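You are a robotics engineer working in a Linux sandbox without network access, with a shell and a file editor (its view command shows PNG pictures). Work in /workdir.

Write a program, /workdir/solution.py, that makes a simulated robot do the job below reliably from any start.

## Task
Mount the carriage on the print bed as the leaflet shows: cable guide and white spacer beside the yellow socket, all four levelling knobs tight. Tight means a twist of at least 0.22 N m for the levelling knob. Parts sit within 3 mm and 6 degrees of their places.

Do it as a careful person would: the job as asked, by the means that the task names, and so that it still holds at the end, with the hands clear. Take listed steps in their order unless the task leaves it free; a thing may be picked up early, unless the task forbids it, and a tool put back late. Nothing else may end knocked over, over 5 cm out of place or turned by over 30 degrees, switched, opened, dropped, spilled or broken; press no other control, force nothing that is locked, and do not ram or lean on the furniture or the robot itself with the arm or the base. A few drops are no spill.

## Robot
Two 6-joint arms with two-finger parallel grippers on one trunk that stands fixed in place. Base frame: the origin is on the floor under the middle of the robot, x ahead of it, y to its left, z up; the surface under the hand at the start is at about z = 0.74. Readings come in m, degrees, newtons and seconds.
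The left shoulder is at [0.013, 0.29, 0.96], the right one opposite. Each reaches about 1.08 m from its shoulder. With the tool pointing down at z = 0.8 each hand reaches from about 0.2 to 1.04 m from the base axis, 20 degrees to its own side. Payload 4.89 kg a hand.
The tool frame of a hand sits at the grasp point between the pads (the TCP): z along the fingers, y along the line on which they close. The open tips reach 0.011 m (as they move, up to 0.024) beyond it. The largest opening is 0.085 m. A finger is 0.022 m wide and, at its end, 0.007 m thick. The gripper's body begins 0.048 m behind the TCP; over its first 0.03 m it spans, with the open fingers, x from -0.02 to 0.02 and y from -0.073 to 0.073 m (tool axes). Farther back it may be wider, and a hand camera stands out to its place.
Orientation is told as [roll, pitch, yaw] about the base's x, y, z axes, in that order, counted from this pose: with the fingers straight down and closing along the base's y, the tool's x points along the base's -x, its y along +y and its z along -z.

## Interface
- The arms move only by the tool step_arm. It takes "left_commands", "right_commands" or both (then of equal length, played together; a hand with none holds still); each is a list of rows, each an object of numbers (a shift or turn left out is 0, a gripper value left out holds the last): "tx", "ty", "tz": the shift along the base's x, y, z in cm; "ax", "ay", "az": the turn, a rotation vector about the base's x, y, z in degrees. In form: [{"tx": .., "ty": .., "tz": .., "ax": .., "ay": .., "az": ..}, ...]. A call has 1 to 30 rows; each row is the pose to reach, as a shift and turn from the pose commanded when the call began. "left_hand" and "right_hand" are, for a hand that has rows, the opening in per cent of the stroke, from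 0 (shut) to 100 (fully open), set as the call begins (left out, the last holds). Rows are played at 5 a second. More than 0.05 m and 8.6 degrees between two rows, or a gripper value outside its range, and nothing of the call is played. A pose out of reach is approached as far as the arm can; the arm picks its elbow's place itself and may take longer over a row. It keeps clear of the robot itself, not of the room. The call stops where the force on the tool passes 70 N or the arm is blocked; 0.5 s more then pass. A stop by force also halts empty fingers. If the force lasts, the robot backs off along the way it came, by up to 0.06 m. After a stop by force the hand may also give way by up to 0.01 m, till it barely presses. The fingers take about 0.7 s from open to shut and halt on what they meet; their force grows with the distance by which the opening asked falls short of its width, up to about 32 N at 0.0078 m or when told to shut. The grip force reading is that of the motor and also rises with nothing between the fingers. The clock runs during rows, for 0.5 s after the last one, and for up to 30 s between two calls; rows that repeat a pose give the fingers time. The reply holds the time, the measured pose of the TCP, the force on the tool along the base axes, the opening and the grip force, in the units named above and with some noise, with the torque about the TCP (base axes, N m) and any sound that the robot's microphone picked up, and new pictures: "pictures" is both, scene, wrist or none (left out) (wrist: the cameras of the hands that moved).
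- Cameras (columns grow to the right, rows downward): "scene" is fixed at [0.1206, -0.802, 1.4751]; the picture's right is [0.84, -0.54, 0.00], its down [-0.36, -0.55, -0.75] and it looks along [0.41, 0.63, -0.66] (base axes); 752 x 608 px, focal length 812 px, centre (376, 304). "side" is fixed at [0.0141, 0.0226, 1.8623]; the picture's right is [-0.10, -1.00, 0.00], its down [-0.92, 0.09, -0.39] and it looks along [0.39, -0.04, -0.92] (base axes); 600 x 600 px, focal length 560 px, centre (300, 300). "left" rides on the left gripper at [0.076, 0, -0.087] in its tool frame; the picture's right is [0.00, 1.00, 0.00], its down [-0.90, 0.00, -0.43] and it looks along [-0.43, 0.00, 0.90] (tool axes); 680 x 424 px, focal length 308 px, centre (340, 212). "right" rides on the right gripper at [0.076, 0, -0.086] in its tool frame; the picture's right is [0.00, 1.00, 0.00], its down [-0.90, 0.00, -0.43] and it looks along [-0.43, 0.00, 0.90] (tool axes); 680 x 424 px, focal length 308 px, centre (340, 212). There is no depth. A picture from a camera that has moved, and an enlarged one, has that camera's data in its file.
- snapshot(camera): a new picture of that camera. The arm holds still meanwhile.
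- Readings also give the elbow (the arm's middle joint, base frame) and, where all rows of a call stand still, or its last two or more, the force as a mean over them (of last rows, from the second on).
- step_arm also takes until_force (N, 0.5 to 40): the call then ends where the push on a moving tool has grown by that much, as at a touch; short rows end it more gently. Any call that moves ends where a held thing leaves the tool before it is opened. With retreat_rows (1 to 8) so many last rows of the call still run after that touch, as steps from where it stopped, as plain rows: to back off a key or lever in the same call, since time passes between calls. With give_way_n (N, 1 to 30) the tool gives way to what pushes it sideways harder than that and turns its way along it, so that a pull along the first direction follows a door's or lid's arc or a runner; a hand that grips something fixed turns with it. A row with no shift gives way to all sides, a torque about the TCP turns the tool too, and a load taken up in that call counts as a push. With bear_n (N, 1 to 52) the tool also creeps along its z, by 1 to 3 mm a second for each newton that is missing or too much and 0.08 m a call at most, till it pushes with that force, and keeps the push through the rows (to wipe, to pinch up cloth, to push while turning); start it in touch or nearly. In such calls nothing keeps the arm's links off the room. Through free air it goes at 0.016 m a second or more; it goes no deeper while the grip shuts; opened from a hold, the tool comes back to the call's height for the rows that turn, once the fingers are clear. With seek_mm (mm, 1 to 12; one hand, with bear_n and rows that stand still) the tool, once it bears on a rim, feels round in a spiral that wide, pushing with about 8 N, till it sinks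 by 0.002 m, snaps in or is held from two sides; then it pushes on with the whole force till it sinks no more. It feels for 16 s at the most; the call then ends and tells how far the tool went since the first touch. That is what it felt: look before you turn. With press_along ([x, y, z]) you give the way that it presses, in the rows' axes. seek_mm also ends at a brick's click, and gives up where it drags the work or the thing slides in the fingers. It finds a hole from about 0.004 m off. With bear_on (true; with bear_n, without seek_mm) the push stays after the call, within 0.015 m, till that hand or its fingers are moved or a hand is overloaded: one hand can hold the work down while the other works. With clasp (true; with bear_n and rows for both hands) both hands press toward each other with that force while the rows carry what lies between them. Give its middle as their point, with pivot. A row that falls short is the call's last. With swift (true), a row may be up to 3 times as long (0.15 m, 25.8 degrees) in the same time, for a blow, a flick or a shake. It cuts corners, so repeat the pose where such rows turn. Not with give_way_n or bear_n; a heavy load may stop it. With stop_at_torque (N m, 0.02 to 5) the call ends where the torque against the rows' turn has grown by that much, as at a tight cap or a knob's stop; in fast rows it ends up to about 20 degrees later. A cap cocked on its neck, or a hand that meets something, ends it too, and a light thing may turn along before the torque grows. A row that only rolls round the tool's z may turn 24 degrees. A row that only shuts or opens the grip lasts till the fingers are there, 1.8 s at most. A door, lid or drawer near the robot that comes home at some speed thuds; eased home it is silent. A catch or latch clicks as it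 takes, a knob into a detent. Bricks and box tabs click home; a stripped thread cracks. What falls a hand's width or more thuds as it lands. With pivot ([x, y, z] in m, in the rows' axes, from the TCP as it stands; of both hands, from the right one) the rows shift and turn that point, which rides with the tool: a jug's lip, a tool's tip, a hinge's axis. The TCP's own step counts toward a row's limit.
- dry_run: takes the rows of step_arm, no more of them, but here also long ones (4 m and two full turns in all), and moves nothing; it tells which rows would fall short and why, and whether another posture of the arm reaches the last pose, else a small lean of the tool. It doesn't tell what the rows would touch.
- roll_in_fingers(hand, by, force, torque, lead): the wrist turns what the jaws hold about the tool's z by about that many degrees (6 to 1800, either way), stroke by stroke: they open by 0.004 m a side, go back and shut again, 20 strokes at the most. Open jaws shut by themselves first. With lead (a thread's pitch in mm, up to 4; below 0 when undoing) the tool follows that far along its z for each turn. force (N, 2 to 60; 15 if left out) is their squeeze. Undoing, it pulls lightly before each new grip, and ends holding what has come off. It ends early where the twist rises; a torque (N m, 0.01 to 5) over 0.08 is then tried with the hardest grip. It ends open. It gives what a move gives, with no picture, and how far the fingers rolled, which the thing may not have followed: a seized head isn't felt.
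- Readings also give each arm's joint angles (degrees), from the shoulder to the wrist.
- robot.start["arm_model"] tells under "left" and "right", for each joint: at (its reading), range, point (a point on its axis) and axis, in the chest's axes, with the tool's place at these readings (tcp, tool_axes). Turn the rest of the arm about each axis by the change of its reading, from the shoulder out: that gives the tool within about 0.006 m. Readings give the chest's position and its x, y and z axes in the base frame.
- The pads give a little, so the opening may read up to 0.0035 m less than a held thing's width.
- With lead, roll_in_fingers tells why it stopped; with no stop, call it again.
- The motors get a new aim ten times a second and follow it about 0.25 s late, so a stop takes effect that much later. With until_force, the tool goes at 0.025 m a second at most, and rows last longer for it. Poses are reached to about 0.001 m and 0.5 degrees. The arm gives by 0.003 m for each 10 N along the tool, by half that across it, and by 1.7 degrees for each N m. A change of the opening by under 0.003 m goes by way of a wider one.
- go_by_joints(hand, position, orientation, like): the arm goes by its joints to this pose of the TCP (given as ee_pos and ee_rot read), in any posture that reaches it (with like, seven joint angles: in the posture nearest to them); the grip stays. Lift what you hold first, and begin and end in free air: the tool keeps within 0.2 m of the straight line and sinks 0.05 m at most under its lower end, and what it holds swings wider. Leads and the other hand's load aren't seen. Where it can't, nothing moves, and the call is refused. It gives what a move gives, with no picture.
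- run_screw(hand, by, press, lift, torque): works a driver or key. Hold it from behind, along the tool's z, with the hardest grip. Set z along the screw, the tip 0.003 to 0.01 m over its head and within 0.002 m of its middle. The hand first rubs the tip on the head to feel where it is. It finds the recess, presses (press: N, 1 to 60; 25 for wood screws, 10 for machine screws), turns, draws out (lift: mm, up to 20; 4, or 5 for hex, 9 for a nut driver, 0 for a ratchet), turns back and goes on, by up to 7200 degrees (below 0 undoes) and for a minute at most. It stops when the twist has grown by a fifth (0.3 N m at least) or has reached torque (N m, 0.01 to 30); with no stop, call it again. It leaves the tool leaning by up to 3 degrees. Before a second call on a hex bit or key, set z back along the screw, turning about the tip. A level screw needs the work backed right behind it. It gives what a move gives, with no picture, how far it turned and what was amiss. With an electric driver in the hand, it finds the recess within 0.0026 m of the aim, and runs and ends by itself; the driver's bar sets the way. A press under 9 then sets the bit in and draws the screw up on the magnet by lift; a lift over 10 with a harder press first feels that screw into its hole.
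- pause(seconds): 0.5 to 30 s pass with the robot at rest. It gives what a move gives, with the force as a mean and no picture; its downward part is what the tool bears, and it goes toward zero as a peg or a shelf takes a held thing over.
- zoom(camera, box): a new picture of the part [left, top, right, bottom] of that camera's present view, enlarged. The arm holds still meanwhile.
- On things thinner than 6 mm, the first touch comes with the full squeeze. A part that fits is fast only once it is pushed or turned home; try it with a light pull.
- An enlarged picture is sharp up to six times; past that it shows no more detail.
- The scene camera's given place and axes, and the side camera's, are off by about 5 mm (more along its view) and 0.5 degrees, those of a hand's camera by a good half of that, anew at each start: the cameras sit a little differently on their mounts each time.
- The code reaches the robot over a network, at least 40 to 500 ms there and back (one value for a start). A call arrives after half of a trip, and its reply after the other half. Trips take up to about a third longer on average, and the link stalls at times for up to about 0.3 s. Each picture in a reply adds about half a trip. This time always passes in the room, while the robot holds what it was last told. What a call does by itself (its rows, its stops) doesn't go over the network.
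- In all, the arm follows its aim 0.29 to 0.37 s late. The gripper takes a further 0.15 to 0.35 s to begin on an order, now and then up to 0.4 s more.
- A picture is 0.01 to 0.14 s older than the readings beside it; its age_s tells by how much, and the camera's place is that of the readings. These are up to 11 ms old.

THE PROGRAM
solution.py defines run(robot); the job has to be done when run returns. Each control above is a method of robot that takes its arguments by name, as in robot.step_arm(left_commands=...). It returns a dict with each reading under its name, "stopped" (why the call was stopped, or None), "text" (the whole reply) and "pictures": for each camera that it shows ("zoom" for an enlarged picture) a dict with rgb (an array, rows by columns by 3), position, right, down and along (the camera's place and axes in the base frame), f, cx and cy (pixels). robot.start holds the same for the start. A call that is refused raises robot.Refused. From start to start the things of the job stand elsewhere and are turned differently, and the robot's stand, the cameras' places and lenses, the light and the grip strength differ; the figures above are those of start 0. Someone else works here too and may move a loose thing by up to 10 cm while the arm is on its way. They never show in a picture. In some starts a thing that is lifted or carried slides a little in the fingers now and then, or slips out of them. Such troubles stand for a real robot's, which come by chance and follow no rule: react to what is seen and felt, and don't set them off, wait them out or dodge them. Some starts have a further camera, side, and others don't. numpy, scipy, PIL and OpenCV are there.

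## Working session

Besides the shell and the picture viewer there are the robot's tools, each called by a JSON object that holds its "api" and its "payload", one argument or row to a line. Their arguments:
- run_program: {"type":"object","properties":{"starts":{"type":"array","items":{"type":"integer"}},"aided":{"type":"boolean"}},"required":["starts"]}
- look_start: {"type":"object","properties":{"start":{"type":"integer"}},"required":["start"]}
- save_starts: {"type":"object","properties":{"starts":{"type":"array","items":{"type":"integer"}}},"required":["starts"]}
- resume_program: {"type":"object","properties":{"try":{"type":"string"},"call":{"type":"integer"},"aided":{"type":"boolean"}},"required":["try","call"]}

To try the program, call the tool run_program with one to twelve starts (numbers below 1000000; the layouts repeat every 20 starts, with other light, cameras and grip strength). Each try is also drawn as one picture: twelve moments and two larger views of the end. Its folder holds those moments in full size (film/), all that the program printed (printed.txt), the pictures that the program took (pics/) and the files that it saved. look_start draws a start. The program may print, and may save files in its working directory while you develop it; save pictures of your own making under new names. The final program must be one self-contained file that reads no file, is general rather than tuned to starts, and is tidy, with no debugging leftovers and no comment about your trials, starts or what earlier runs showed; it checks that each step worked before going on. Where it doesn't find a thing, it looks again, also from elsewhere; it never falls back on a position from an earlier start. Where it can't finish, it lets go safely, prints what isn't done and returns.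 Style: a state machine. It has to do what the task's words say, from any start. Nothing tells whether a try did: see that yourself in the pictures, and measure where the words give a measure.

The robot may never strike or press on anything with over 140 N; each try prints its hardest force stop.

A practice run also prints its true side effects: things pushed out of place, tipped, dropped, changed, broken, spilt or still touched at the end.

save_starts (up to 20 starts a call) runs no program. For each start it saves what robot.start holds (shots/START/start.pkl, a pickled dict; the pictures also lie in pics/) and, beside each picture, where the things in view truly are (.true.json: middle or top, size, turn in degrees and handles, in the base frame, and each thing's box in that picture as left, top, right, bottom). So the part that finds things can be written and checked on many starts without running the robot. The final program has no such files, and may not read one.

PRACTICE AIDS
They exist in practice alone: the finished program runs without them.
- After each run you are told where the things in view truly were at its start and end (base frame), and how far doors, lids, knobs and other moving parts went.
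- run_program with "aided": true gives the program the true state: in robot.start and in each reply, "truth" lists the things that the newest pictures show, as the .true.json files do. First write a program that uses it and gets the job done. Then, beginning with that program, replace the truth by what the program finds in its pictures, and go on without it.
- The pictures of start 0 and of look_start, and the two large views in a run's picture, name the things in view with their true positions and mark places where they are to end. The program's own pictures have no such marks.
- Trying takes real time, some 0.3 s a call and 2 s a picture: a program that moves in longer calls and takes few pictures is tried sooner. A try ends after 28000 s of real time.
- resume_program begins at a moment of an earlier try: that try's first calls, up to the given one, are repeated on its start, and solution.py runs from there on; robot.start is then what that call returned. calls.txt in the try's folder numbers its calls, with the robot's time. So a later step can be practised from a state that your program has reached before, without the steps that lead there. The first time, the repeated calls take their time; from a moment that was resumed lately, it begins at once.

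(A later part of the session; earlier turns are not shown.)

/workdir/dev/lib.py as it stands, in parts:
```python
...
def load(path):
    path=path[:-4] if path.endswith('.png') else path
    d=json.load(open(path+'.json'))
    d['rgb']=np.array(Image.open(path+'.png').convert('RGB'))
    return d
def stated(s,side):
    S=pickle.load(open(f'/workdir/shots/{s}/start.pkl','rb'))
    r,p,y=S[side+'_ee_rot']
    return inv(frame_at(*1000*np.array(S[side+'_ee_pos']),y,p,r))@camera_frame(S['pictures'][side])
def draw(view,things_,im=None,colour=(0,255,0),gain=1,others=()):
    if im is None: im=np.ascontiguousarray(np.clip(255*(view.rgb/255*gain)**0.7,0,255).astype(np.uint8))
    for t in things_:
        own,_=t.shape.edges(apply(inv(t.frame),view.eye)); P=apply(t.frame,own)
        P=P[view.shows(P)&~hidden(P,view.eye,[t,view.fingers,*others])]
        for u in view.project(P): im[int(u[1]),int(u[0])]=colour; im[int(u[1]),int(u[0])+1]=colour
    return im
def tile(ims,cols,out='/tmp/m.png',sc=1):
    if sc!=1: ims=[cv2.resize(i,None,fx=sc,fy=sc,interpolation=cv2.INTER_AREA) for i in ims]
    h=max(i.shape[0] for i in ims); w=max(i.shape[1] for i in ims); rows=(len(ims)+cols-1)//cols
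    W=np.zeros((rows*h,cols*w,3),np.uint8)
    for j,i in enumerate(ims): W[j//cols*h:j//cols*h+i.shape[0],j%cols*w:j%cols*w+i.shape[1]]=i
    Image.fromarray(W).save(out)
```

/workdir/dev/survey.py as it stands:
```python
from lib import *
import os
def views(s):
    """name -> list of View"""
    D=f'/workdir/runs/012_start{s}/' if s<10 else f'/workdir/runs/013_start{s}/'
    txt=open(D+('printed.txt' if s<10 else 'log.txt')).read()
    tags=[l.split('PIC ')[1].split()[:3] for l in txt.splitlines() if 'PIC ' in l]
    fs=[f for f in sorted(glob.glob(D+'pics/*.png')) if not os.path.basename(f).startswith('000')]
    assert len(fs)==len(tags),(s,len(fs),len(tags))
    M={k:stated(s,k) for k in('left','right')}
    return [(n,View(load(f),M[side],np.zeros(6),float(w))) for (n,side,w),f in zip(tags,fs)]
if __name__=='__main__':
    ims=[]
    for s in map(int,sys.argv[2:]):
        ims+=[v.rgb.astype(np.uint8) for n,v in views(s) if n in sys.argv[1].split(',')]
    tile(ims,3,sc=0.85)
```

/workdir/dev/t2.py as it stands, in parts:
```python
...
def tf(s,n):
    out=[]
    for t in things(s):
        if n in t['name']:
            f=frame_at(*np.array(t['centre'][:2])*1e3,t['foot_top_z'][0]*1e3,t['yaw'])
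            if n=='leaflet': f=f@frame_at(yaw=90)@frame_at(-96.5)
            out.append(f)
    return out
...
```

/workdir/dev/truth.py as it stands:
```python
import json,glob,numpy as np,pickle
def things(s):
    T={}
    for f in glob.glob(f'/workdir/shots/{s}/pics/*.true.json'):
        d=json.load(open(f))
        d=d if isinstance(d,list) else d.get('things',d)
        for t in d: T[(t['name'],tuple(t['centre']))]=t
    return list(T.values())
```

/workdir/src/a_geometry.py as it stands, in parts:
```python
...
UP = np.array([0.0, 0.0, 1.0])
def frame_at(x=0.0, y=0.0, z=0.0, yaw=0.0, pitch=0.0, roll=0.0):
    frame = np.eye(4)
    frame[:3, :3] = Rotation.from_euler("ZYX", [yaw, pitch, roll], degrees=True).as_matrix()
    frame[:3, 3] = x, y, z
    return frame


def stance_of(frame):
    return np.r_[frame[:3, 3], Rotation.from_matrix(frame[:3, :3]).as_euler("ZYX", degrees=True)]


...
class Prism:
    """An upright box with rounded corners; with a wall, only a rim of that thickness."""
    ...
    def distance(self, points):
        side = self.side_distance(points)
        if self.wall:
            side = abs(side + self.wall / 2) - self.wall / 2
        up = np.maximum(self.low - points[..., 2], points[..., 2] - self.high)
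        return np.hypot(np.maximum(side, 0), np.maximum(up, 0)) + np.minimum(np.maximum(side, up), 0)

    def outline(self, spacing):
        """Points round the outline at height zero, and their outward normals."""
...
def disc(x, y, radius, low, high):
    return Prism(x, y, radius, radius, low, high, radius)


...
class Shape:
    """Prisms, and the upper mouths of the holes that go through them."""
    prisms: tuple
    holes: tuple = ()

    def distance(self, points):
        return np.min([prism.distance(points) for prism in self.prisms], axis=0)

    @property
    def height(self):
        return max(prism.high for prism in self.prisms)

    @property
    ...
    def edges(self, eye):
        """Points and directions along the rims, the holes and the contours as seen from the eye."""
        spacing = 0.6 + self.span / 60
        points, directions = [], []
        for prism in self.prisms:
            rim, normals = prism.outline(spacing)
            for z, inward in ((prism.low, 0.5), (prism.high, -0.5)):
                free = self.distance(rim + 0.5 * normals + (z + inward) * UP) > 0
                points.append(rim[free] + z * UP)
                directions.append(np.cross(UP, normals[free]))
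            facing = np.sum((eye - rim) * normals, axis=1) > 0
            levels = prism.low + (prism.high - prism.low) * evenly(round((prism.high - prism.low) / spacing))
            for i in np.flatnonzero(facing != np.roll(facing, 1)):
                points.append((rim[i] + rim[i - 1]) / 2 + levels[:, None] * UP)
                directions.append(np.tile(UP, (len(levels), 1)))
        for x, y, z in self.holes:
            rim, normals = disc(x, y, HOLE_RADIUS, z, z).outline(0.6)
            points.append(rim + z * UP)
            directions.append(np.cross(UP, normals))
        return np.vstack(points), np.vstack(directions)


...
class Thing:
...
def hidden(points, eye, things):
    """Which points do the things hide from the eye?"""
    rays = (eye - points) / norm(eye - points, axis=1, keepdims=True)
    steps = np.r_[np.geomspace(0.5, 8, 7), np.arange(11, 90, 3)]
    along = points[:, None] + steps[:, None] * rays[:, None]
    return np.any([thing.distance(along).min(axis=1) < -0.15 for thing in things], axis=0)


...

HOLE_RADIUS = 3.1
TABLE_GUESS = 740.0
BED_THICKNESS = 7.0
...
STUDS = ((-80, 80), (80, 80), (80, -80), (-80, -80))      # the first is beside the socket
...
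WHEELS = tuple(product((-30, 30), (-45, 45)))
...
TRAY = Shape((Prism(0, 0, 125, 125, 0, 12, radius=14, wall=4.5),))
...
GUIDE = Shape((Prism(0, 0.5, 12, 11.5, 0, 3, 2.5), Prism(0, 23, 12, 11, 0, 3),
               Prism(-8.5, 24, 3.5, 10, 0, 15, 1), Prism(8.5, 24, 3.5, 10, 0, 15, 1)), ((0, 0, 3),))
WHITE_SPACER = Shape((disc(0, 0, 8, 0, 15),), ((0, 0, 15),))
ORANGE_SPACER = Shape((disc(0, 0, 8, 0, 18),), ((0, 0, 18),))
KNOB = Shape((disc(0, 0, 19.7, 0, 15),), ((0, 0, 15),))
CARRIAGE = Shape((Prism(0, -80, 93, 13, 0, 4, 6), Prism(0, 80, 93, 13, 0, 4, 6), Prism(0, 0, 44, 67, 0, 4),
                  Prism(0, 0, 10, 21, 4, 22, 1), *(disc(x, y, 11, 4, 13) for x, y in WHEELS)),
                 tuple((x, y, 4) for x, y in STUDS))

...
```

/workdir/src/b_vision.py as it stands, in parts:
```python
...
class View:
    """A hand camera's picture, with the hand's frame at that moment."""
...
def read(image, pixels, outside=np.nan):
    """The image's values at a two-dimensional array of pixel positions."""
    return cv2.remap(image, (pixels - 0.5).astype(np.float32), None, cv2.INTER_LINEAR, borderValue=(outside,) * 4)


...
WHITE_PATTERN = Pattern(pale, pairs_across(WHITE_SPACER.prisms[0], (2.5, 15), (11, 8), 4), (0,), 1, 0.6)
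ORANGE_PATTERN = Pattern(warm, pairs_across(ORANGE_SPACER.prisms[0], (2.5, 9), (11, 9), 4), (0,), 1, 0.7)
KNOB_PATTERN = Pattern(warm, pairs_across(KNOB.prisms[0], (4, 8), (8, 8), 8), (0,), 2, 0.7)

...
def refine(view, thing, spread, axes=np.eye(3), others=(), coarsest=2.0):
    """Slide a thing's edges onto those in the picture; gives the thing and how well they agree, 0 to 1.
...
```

View /tmp/m.png

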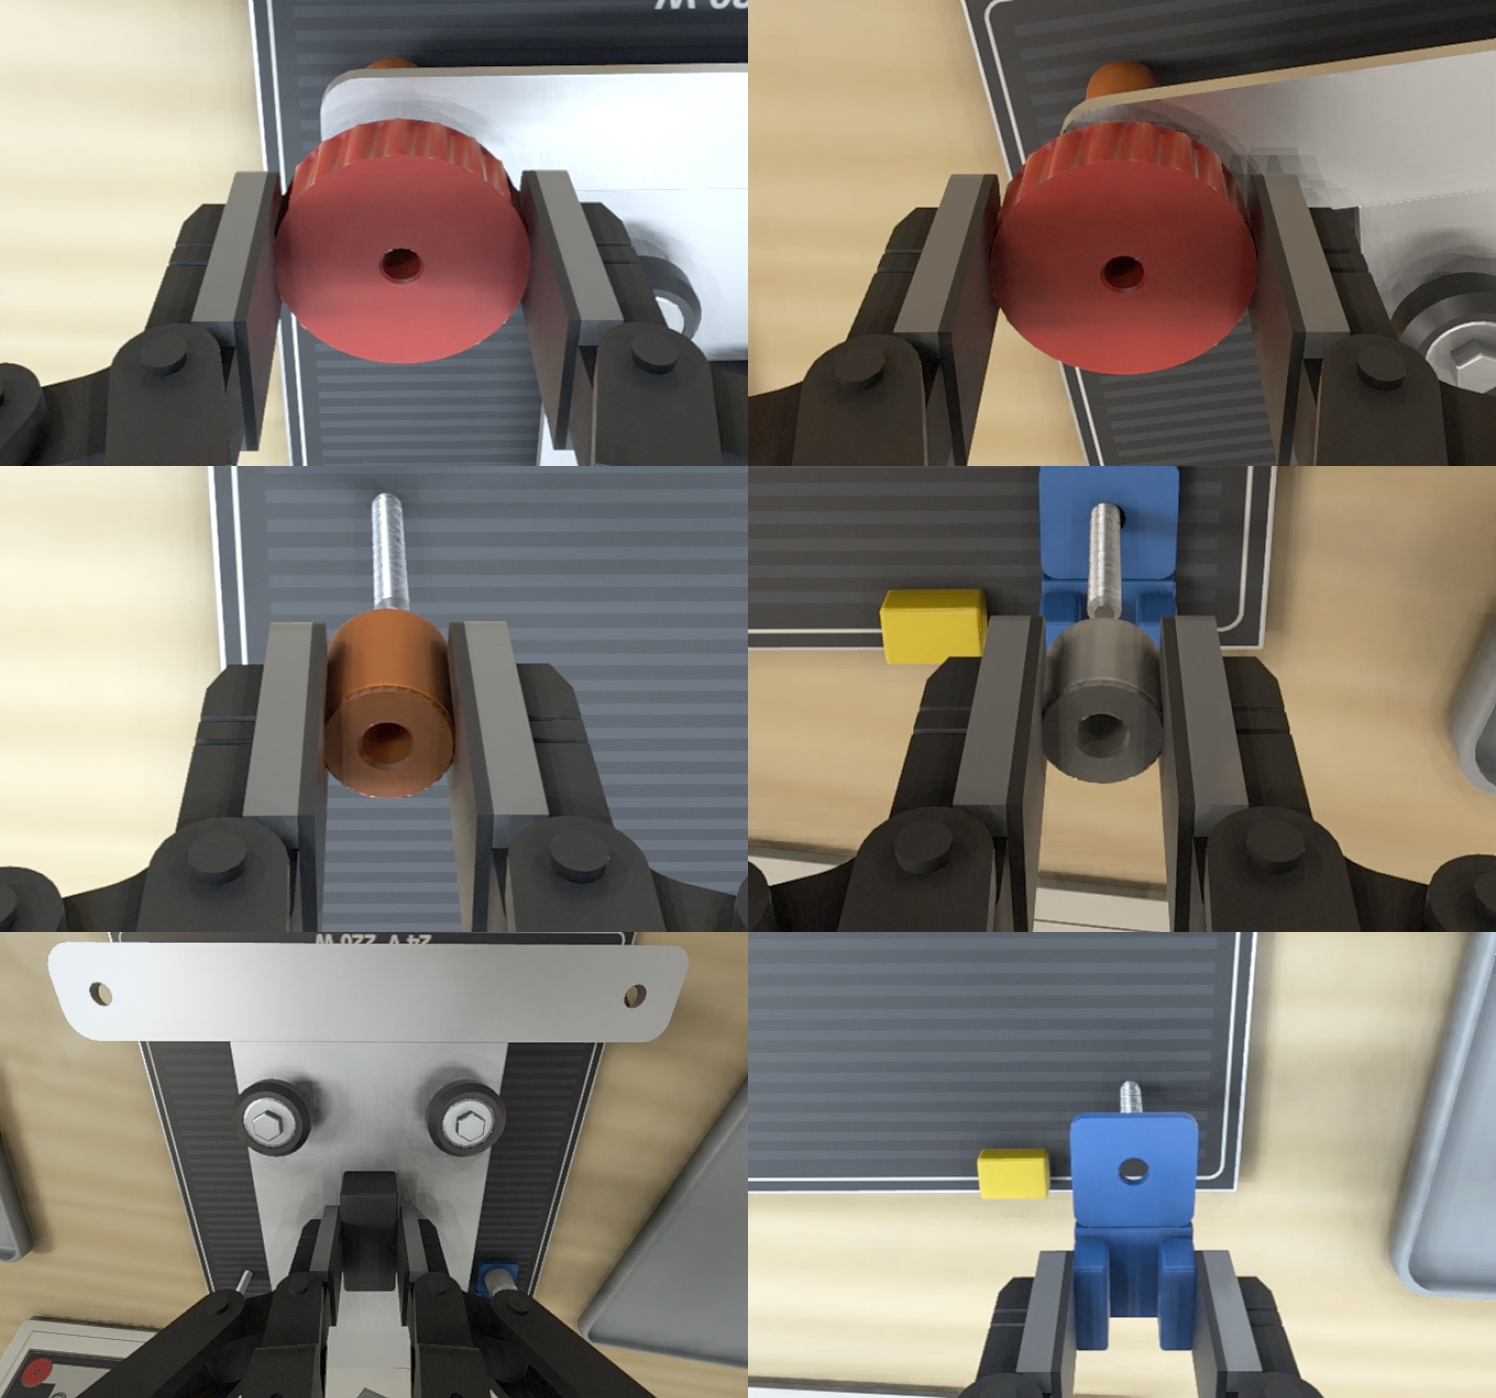

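```bash
cd /workdir; python - <<'E'
s=open('src/a_geometry.py').read()
s=s.replace('''    """Prisms, and the upper mouths of the holes that go through them."""
    prisms: tuple
    holes: tuple = ()
''','''    """Prisms with bevelled rims, and the upper mouths (x, y, z, radius) of the holes through them."""
    prisms: tuple
    holes: tuple = ()
    bevel: float = 0.0
''')
s=s.replace('''            for z, inward in ((prism.low, 0.5), (prism.high, -0.5)):
                free = self.distance(rim + 0.5 * normals + (z + inward) * UP) > 0
                points.append(rim[free] + z * UP)
''','''            for z, inward in ((prism.low, 1), (prism.high, -1)):
                free = self.distance(rim + 0.5 * normals + (z + 0.5 * inward) * UP) > 0
                points.append((rim + z * UP + self.bevel * (inward * UP - normals))[free])
''')
s=s.replace('''        for x, y, z in self.holes:
            rim, normals = disc(x, y, HOLE_RADIUS, z, z).outline(0.6)''','''        for x, y, z, radius in self.holes:
            rim, normals = disc(x, y, radius, z, z).outline(0.6)''')
s=s.replace("HOLE_RADIUS = 3.1\n","").replace("((0, 0, 3),))","((0, 0, 3, 3.1),))").replace("((0, 0, 15),))","((0, 0, 15, 3.1),))").replace("((0, 0, 18),))","((0, 0, 18, 3.1),))").replace("tuple((x, y, 4) for x, y in STUDS)","tuple((x, y, 4, 3.1) for x, y in STUDS)")
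s=s.replace("along = points[:, None] + steps[:, None] * rays[:, None]\n    return np.any([thing.distance(along).min(axis=1) < -0.15 for thing in things], axis=0)","""sights = points[:, None] + steps[:, None] * rays[:, None]
    depths = [thing.distance(sights).min(axis=1) + 1.2 * thing.shape.bevel for thing in things]
    return np.min(depths, axis=0) < -0.15""")
open('src/a_geometry.py','w').write(s)
E
cd dev; cat > t6.py <<'E'
from lib import *
C={s:pickle.load(open(f'/tmp/cal{s}.pkl','rb')) for s in (0,5)}
def V(s,n,side,w):
    return View(load(glob.glob(f'/workdir/runs/007_start{s}/pics/{n}*png')[0]),stated(s,side),C[s][1][side],w)
def scan(make,base,grid,data,rnd):
    for k,vals in grid.items():
        res=[]
        for x in vals:
            sh=make(**{**base,k:x}); out=[]
            for v,p in data:
                th=Thing(sh,v.hand@frame_at(*p))
                r,a=refine(v,th,(1.5,1,0.3,0,0,0 if rnd else 1),v.hand[:3,:3]); out.append(a)
            res.append(np.mean(out))
        base[k]=vals[int(np.argmax(res))]; print(k,dict(zip(vals,np.round(res,3).tolist())))
    sh=make(**base)
    for v,p in data:
        th=Thing(sh,v.hand@frame_at(*p))
        print('  ',p,*['%s %.2f'%(stance_of(inv(v.hand)@r.frame),a) for r,a in [refine(v,th,sp,v.hand[:3,:3]) for sp in((1.5,1,0.3,0,0,0 if rnd else 1),(3,1,3,0,0,0 if rnd else 1),(3,1,3,0,5,0 if rnd else 1))]])
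if sys.argv[1]=='a':
    data=[(V(s,'209','right',40),(0,0,-25,0)) for s in (0,5)]
    scan(lambda r,lo,b,h:Shape((disc(0,0,r,lo,15),),((0,0,15,h),),b),dict(r=19.7,lo=3,b=0,h=3.1),dict(lo=[0,1,2,2.5,3,3.5,4,5],r=[19.4,19.7,20,20.3],b=[0,.15,.3,.45],h=[2.6,2.9,3.1,3.4,3.7]),data,1)
    data=[(V(0,'103','right',16),(0,0,-32,0)),(V(5,'103','right',16),(0,0,-28.8,0)),(V(0,'123','right',16),(0,0,-28.2,0)),(V(5,'123','right',16),(0,0,-28.2,0))]
    scan(lambda r,b,h:Shape((disc(0,0,r,0,18),),((0,0,18,h),),b),dict(r=8,b=0,h=3.1),dict(b=[0,.1,.2,.3,.4],h=[2.6,2.9,3.1,3.3,3.5,3.7],r=[7.8,7.9,8,8.1]),data,1)
    data=[(V(0,'083','right',16),(0,0,-30,0)),(V(5,'083','right',16),(0,0,-28.2,0))]
    scan(lambda r,b,h:Shape((disc(0,0,r,0,15),),((0,0,15,h),),b),dict(r=8,b=0,h=3.1),dict(b=[0,.1,.2,.3,.4],h=[2.6,2.9,3.1,3.3,3.5,3.7],r=[7.8,7.9,8,8.1]),data,1)
else:
    data=[(V(s,'062','right',24),(-24,0,-30.7,-90)) for s in (0,5)]
    scan(lambda b,h:Shape(GUIDE.prisms,((0,0,3,h),),b),dict(b=0,h=3.1),dict(b=[0,.1,.2,.3,.4],h=[2.6,2.9,3.1,3.3,3.5]),data,0)
    data=[(V(s,'184','left',20),(0,0,-31.5,-90)) for s in (0,5)]
    scan(lambda b,h,r,lo,hi:Shape((*CARRIAGE.prisms[:4],*(disc(x,y,r,lo,hi) for x,y in WHEELS)),tuple((x,y,4,h) for x,y in STUDS),b),dict(b=0,h=3.1,r=11,lo=4,hi=13),dict(hi=[12,13,14,15,16,17,18],lo=[4,5,6,7,8],r=[10,10.5,11,11.5,12],b=[0,.1,.2,.3],h=[2.9,3.1,3.3,3.5]),data,0)
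E
(python t6.py a > /tmp/o1 &  python t6.py b > /tmp/o2; wait); cat /tmp/o1 /tmp/o2
```

```text
lo {0: 0.281, 1: 0.286, 2: 0.285, 2.5: 0.291, 3: 0.312, 3.5: 0.348, 4: 0.358, 5: 0.306}
r {19.4: 0.305, 19.7: 0.358, 20: 0.276, 20.3: 0.193}
b {0: 0.358, 0.15: 0.32, 0.3: 0.225, 0.45: 0.194}
h {2.6: 0.356, 2.9: 0.351, 3.1: 0.358, 3.4: 0.375, 3.7: 0.337}
   (0, 0, -25, 0) [  0.59   0.24 -25.13  -0.     0.     0.  ] 0.39 [  0.75   0.26 -25.52  -0.     0.     0.  ] 0.39 [  0.37   0.22 -25.15   0.     0.55   0.  ] 0.39
   (0, 0, -25, 0) [  1.8   -0.09 -25.1    0.     0.     0.  ] 0.36 [  1.95  -0.13 -25.25   0.     0.     0.  ] 0.36 [  1.82  -0.11 -25.13  -0.     0.32   0.  ] 0.36
b {0: 0.318, 0.1: 0.332, 0.2: 0.34, 0.3: 0.322, 0.4: 0.296}
h {2.6: 0.336, 2.9: 0.34, 3.1: 0.34, 3.3: 0.346, 3.5: 0.333, 3.7: 0.314}
r {7.8: 0.367, 7.9: 0.366, 8: 0.346, 8.1: 0.307}
   (0, 0, -32, 0) [ -1.12   0.44 -32.03  -0.     0.    -0.  ] 0.35 [ -0.19   0.45 -33.18  -0.     0.    -0.  ] 0.36 [ -1.34   0.33 -32.26   0.     1.61  -0.  ] 0.39
   (0, 0, -28.8, 0) [  1.95  -0.05 -28.44   0.     0.     0.  ] 0.32 [  0.62  -0.13 -26.85   0.     0.     0.  ] 0.36 [  1.18  -0.04 -27.68  -0.     0.66   0.  ] 0.36
   (0, 0, -28.2, 0) [ -0.94   0.39 -28.07   0.     0.     0.  ] 0.40 [ -1.62   0.36 -27.14   0.     0.     0.  ] 0.41 [ -1.16   0.37 -27.97   0.     0.81  -0.  ] 0.41
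   (0, 0, -28.2, 0) [  1.86  -0.08 -28.15  -0.     0.    -0.  ] 0.39 [  1.77  -0.1  -28.14  -0.     0.    -0.  ] 0.39 [  1.68  -0.1  -28.51  -0.     1.71   0.  ] 0.40
b {0: 0.286, 0.1: 0.325, 0.2: 0.315, 0.3: 0.287, 0.4: 0.289}
h {2.6: 0.281, 2.9: 0.333, 3.1: 0.325, 3.3: 0.281, 3.5: 0.278, 3.7: 0.294}
r {7.8: 0.324, 7.9: 0.339, 8: 0.333, 8.1: 0.297}
   (0, 0, -30, 0) [ -0.01   0.26 -30.    -0.     0.    -0.  ] 0.32 [  0.67   0.28 -30.91  -0.     0.    -0.  ] 0.30 [  1.62   0.3  -31.66  -0.    -1.94   0.  ] 0.36
   (0, 0, -28.2, 0) [  2.38  -0.24 -28.28  -0.     0.    -0.  ] 0.36 [  2.5   -0.21 -28.38  -0.     0.    -0.  ] 0.34 [  2.57  -0.21 -28.31   0.    -1.09  -0.  ] 0.39
b {0: 0.36, 0.1: 0.361, 0.2: 0.347, 0.3: 0.319, 0.4: 0.289}
h {2.6: 0.355, 2.9: 0.373, 3.1: 0.361, 3.3: 0.339, 3.5: 0.32}
   (-24, 0, -30.7, -90) [-24.38   0.25 -30.71 -89.93  -0.    -0.  ] 0.35 [-24.78   0.27 -29.72 -89.93  -0.    -0.  ] 0.36 [-24.57   0.25 -30.11 -89.84  -0.     1.22] 0.36
   (-24, 0, -30.7, -90) [-26.29   0.06 -30.74 -90.44  -0.    -0.  ] 0.40 [-25.7   -0.09 -32.73 -90.15  -0.    -0.  ] 0.41 [-25.54  -0.1  -32.68 -90.06   0.     1.28] 0.41
hi {12: 0.324, 13: 0.325, 14: 0.321, 15: 0.319, 16: 0.313, 17: 0.312, 18: 0.311}
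lo {4: 0.325, 5: 0.325, 6: 0.325, 7: 0.328, 8: 0.334}
r {10: 0.323, 10.5: 0.336, 11: 0.334, 11.5: 0.335, 12: 0.339}
b {0: 0.339, 0.1: 0.318, 0.2: 0.285, 0.3: 0.253}
h {2.9: 0.32, 3.1: 0.339, 3.3: 0.332, 3.5: 0.301}
   (0, 0, -31.5, -90) [ -0.41  -0.21 -31.21 -90.14  -0.     0.  ] 0.35 [ -0.36  -0.2  -31.07 -90.14  -0.     0.  ] 0.35 [ -0.37  -0.22 -30.91 -90.15   0.     0.1 ] 0.36
   (0, 0, -31.5, -90) [  0.33  -0.52 -31.92 -89.96   0.     0.  ] 0.33 [  0.29  -0.51 -32.16 -89.97   0.     0.  ] 0.34 [  0.29  -0.51 -32.28 -89.97   0.    -0.13] 0.34
```

```bash
cd /workdir; python - <<'E'
s=open('src/a_geometry.py').read()
s=s.replace("Prism(8.5, 24, 3.5, 10, 0, 15, 1)), ((0, 0, 3, 3.1),))","Prism(8.5, 24, 3.5, 10, 0, 15, 1)), ((0, 0, 3, 2.9),))")
s=s.replace("Shape((disc(0, 0, 8, 0, 15),), ((0, 0, 15, 3.1),))","Shape((disc(0, 0, 7.9, 0, 15),), ((0, 0, 15, 3.1),), 0.15)")
s=s.replace("Shape((disc(0, 0, 8, 0, 18),), ((0, 0, 18, 3.1),))","Shape((disc(0, 0, 7.9, 0, 18),), ((0, 0, 18, 3.1),), 0.15)")
s=s.replace("Shape((disc(0, 0, 19.7, 0, 15),), ((0, 0, 15, 3.1),))","Shape((disc(0, 0, 19.7, 3.8, 15), disc(0, 0, 9, 0, 3.8)), ((0, 0, 15, 3.4),))")
s=s.replace("disc(x, y, 11, 4, 13)","disc(x, y, 12, 7, 13)")
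open('src/a_geometry.py','w').write(s)
s=open('src/b_vision.py').read()
s=s.replace("(2.5, 9), (11, 9), 4)","(2.5, 13), (11, 9), 4)").replace("(4, 8), (8, 8), 8)","(4, 15), (8, 12), 8)")
open('src/b_vision.py','w').write(s)
E
cd dev; cat > t7.py <<'E'
from t2 import *
C={s:pickle.load(open(f'/tmp/cal{s}.pkl','rb')) for s in (0,5)}
ims=[]
for s,n in ((0,'072'),(0,'074'),(0,'093'),(0,'095'),(5,'051'),(5,'135')):
    v=View(load(glob.glob(f'/workdir/runs/007_start{s}/pics/{n}*png')[0]),stated(s,'right'),C[s][1]['right'],28)
    T=[f for f in tf(s,'fittings tray')]
    ims.append(draw(v,[Thing(TRAY,T[0])]))
tile(ims,2,sc=1.1)
E
python t7.py
```

```text
Traceback (most recent call last):
  File "/workdir/dev/t7.py", line 5, in <module>
    v=View(load(glob.glob(f'/workdir/runs/007_start{s}/pics/{n}*png')[0]),stated(s,'right'),C[s][1]['right'],28)
                ~~~~~~~~~~~~~~~~~~~~~~~~~~~~~~~~~~~~~~~~~~~~~~~~~~~~~^^^
IndexError: list index out of range
```

View /tmp/m.png

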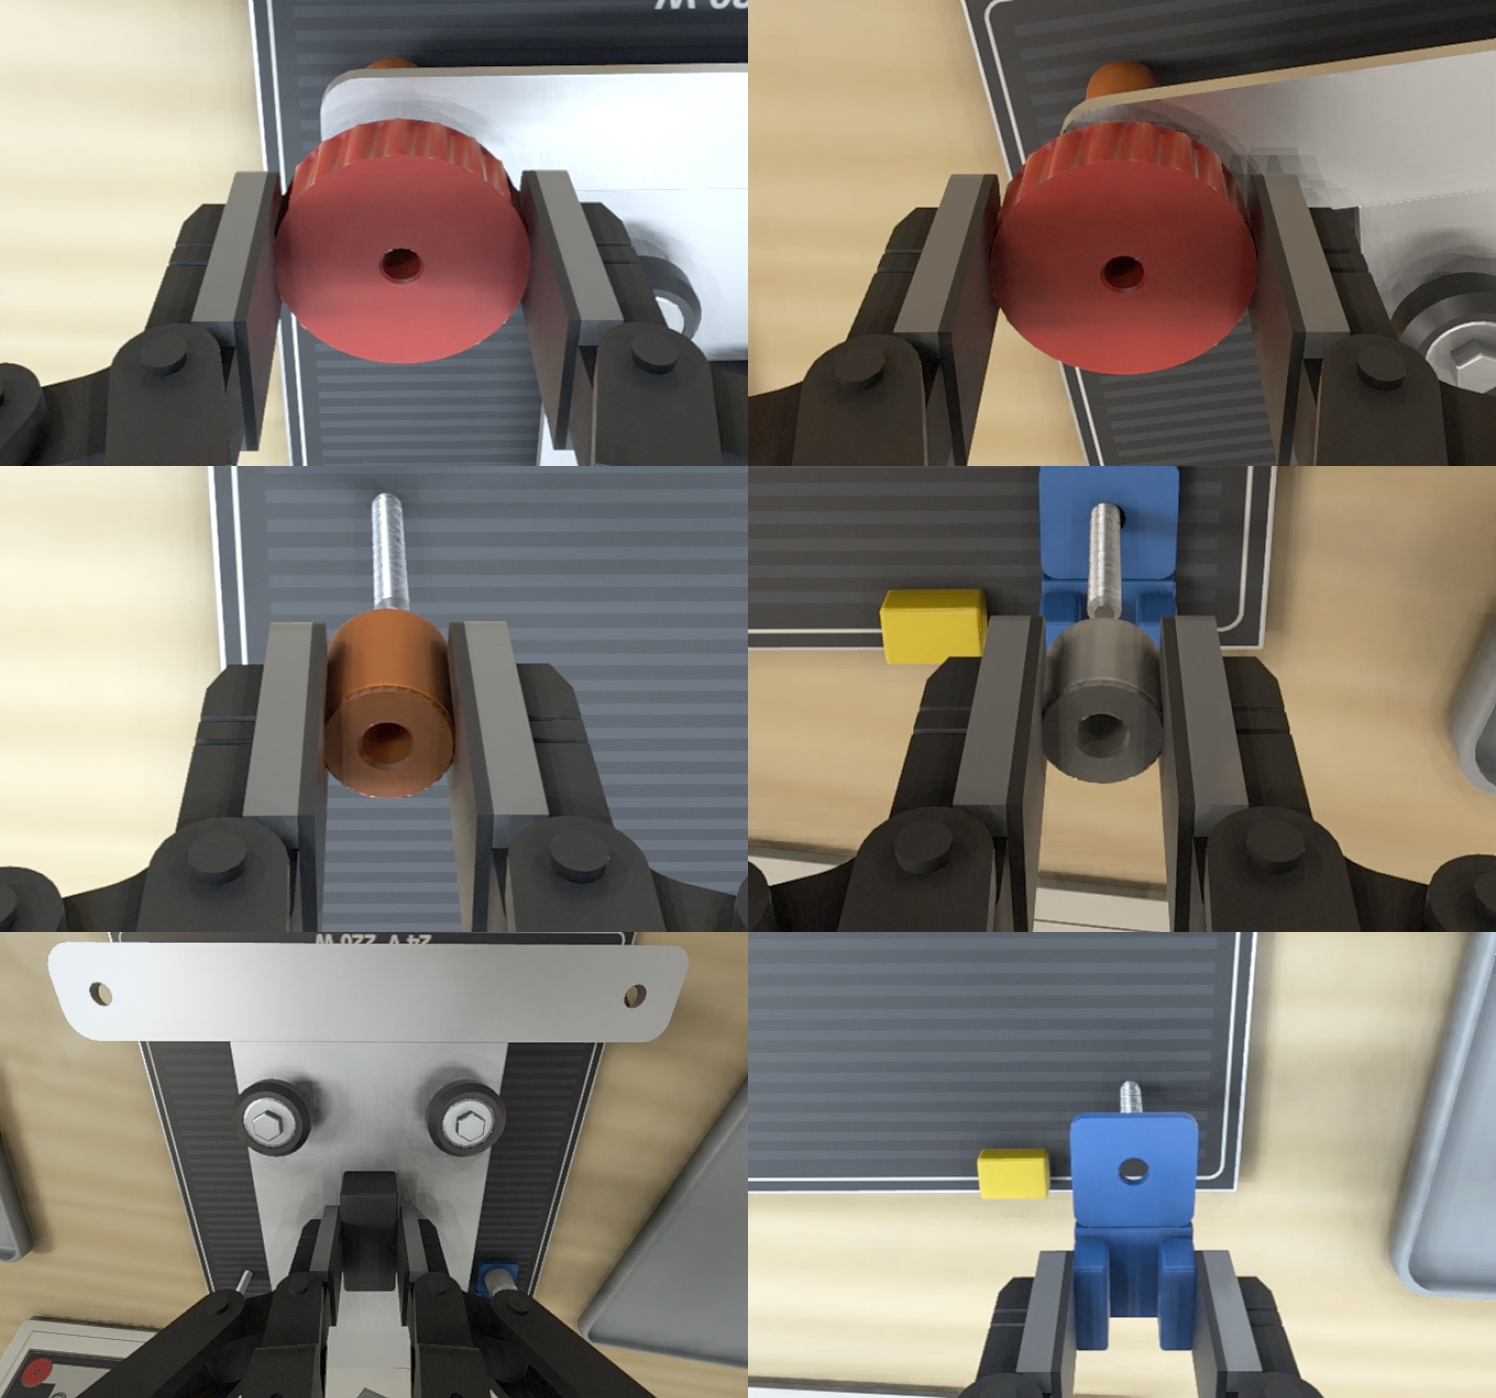

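```bash
cd /workdir/dev; sed -i "s/,(5,'051'),(5,'135'))/)/" t7.py; python t7.py && echo ok
```

```text
ok
```

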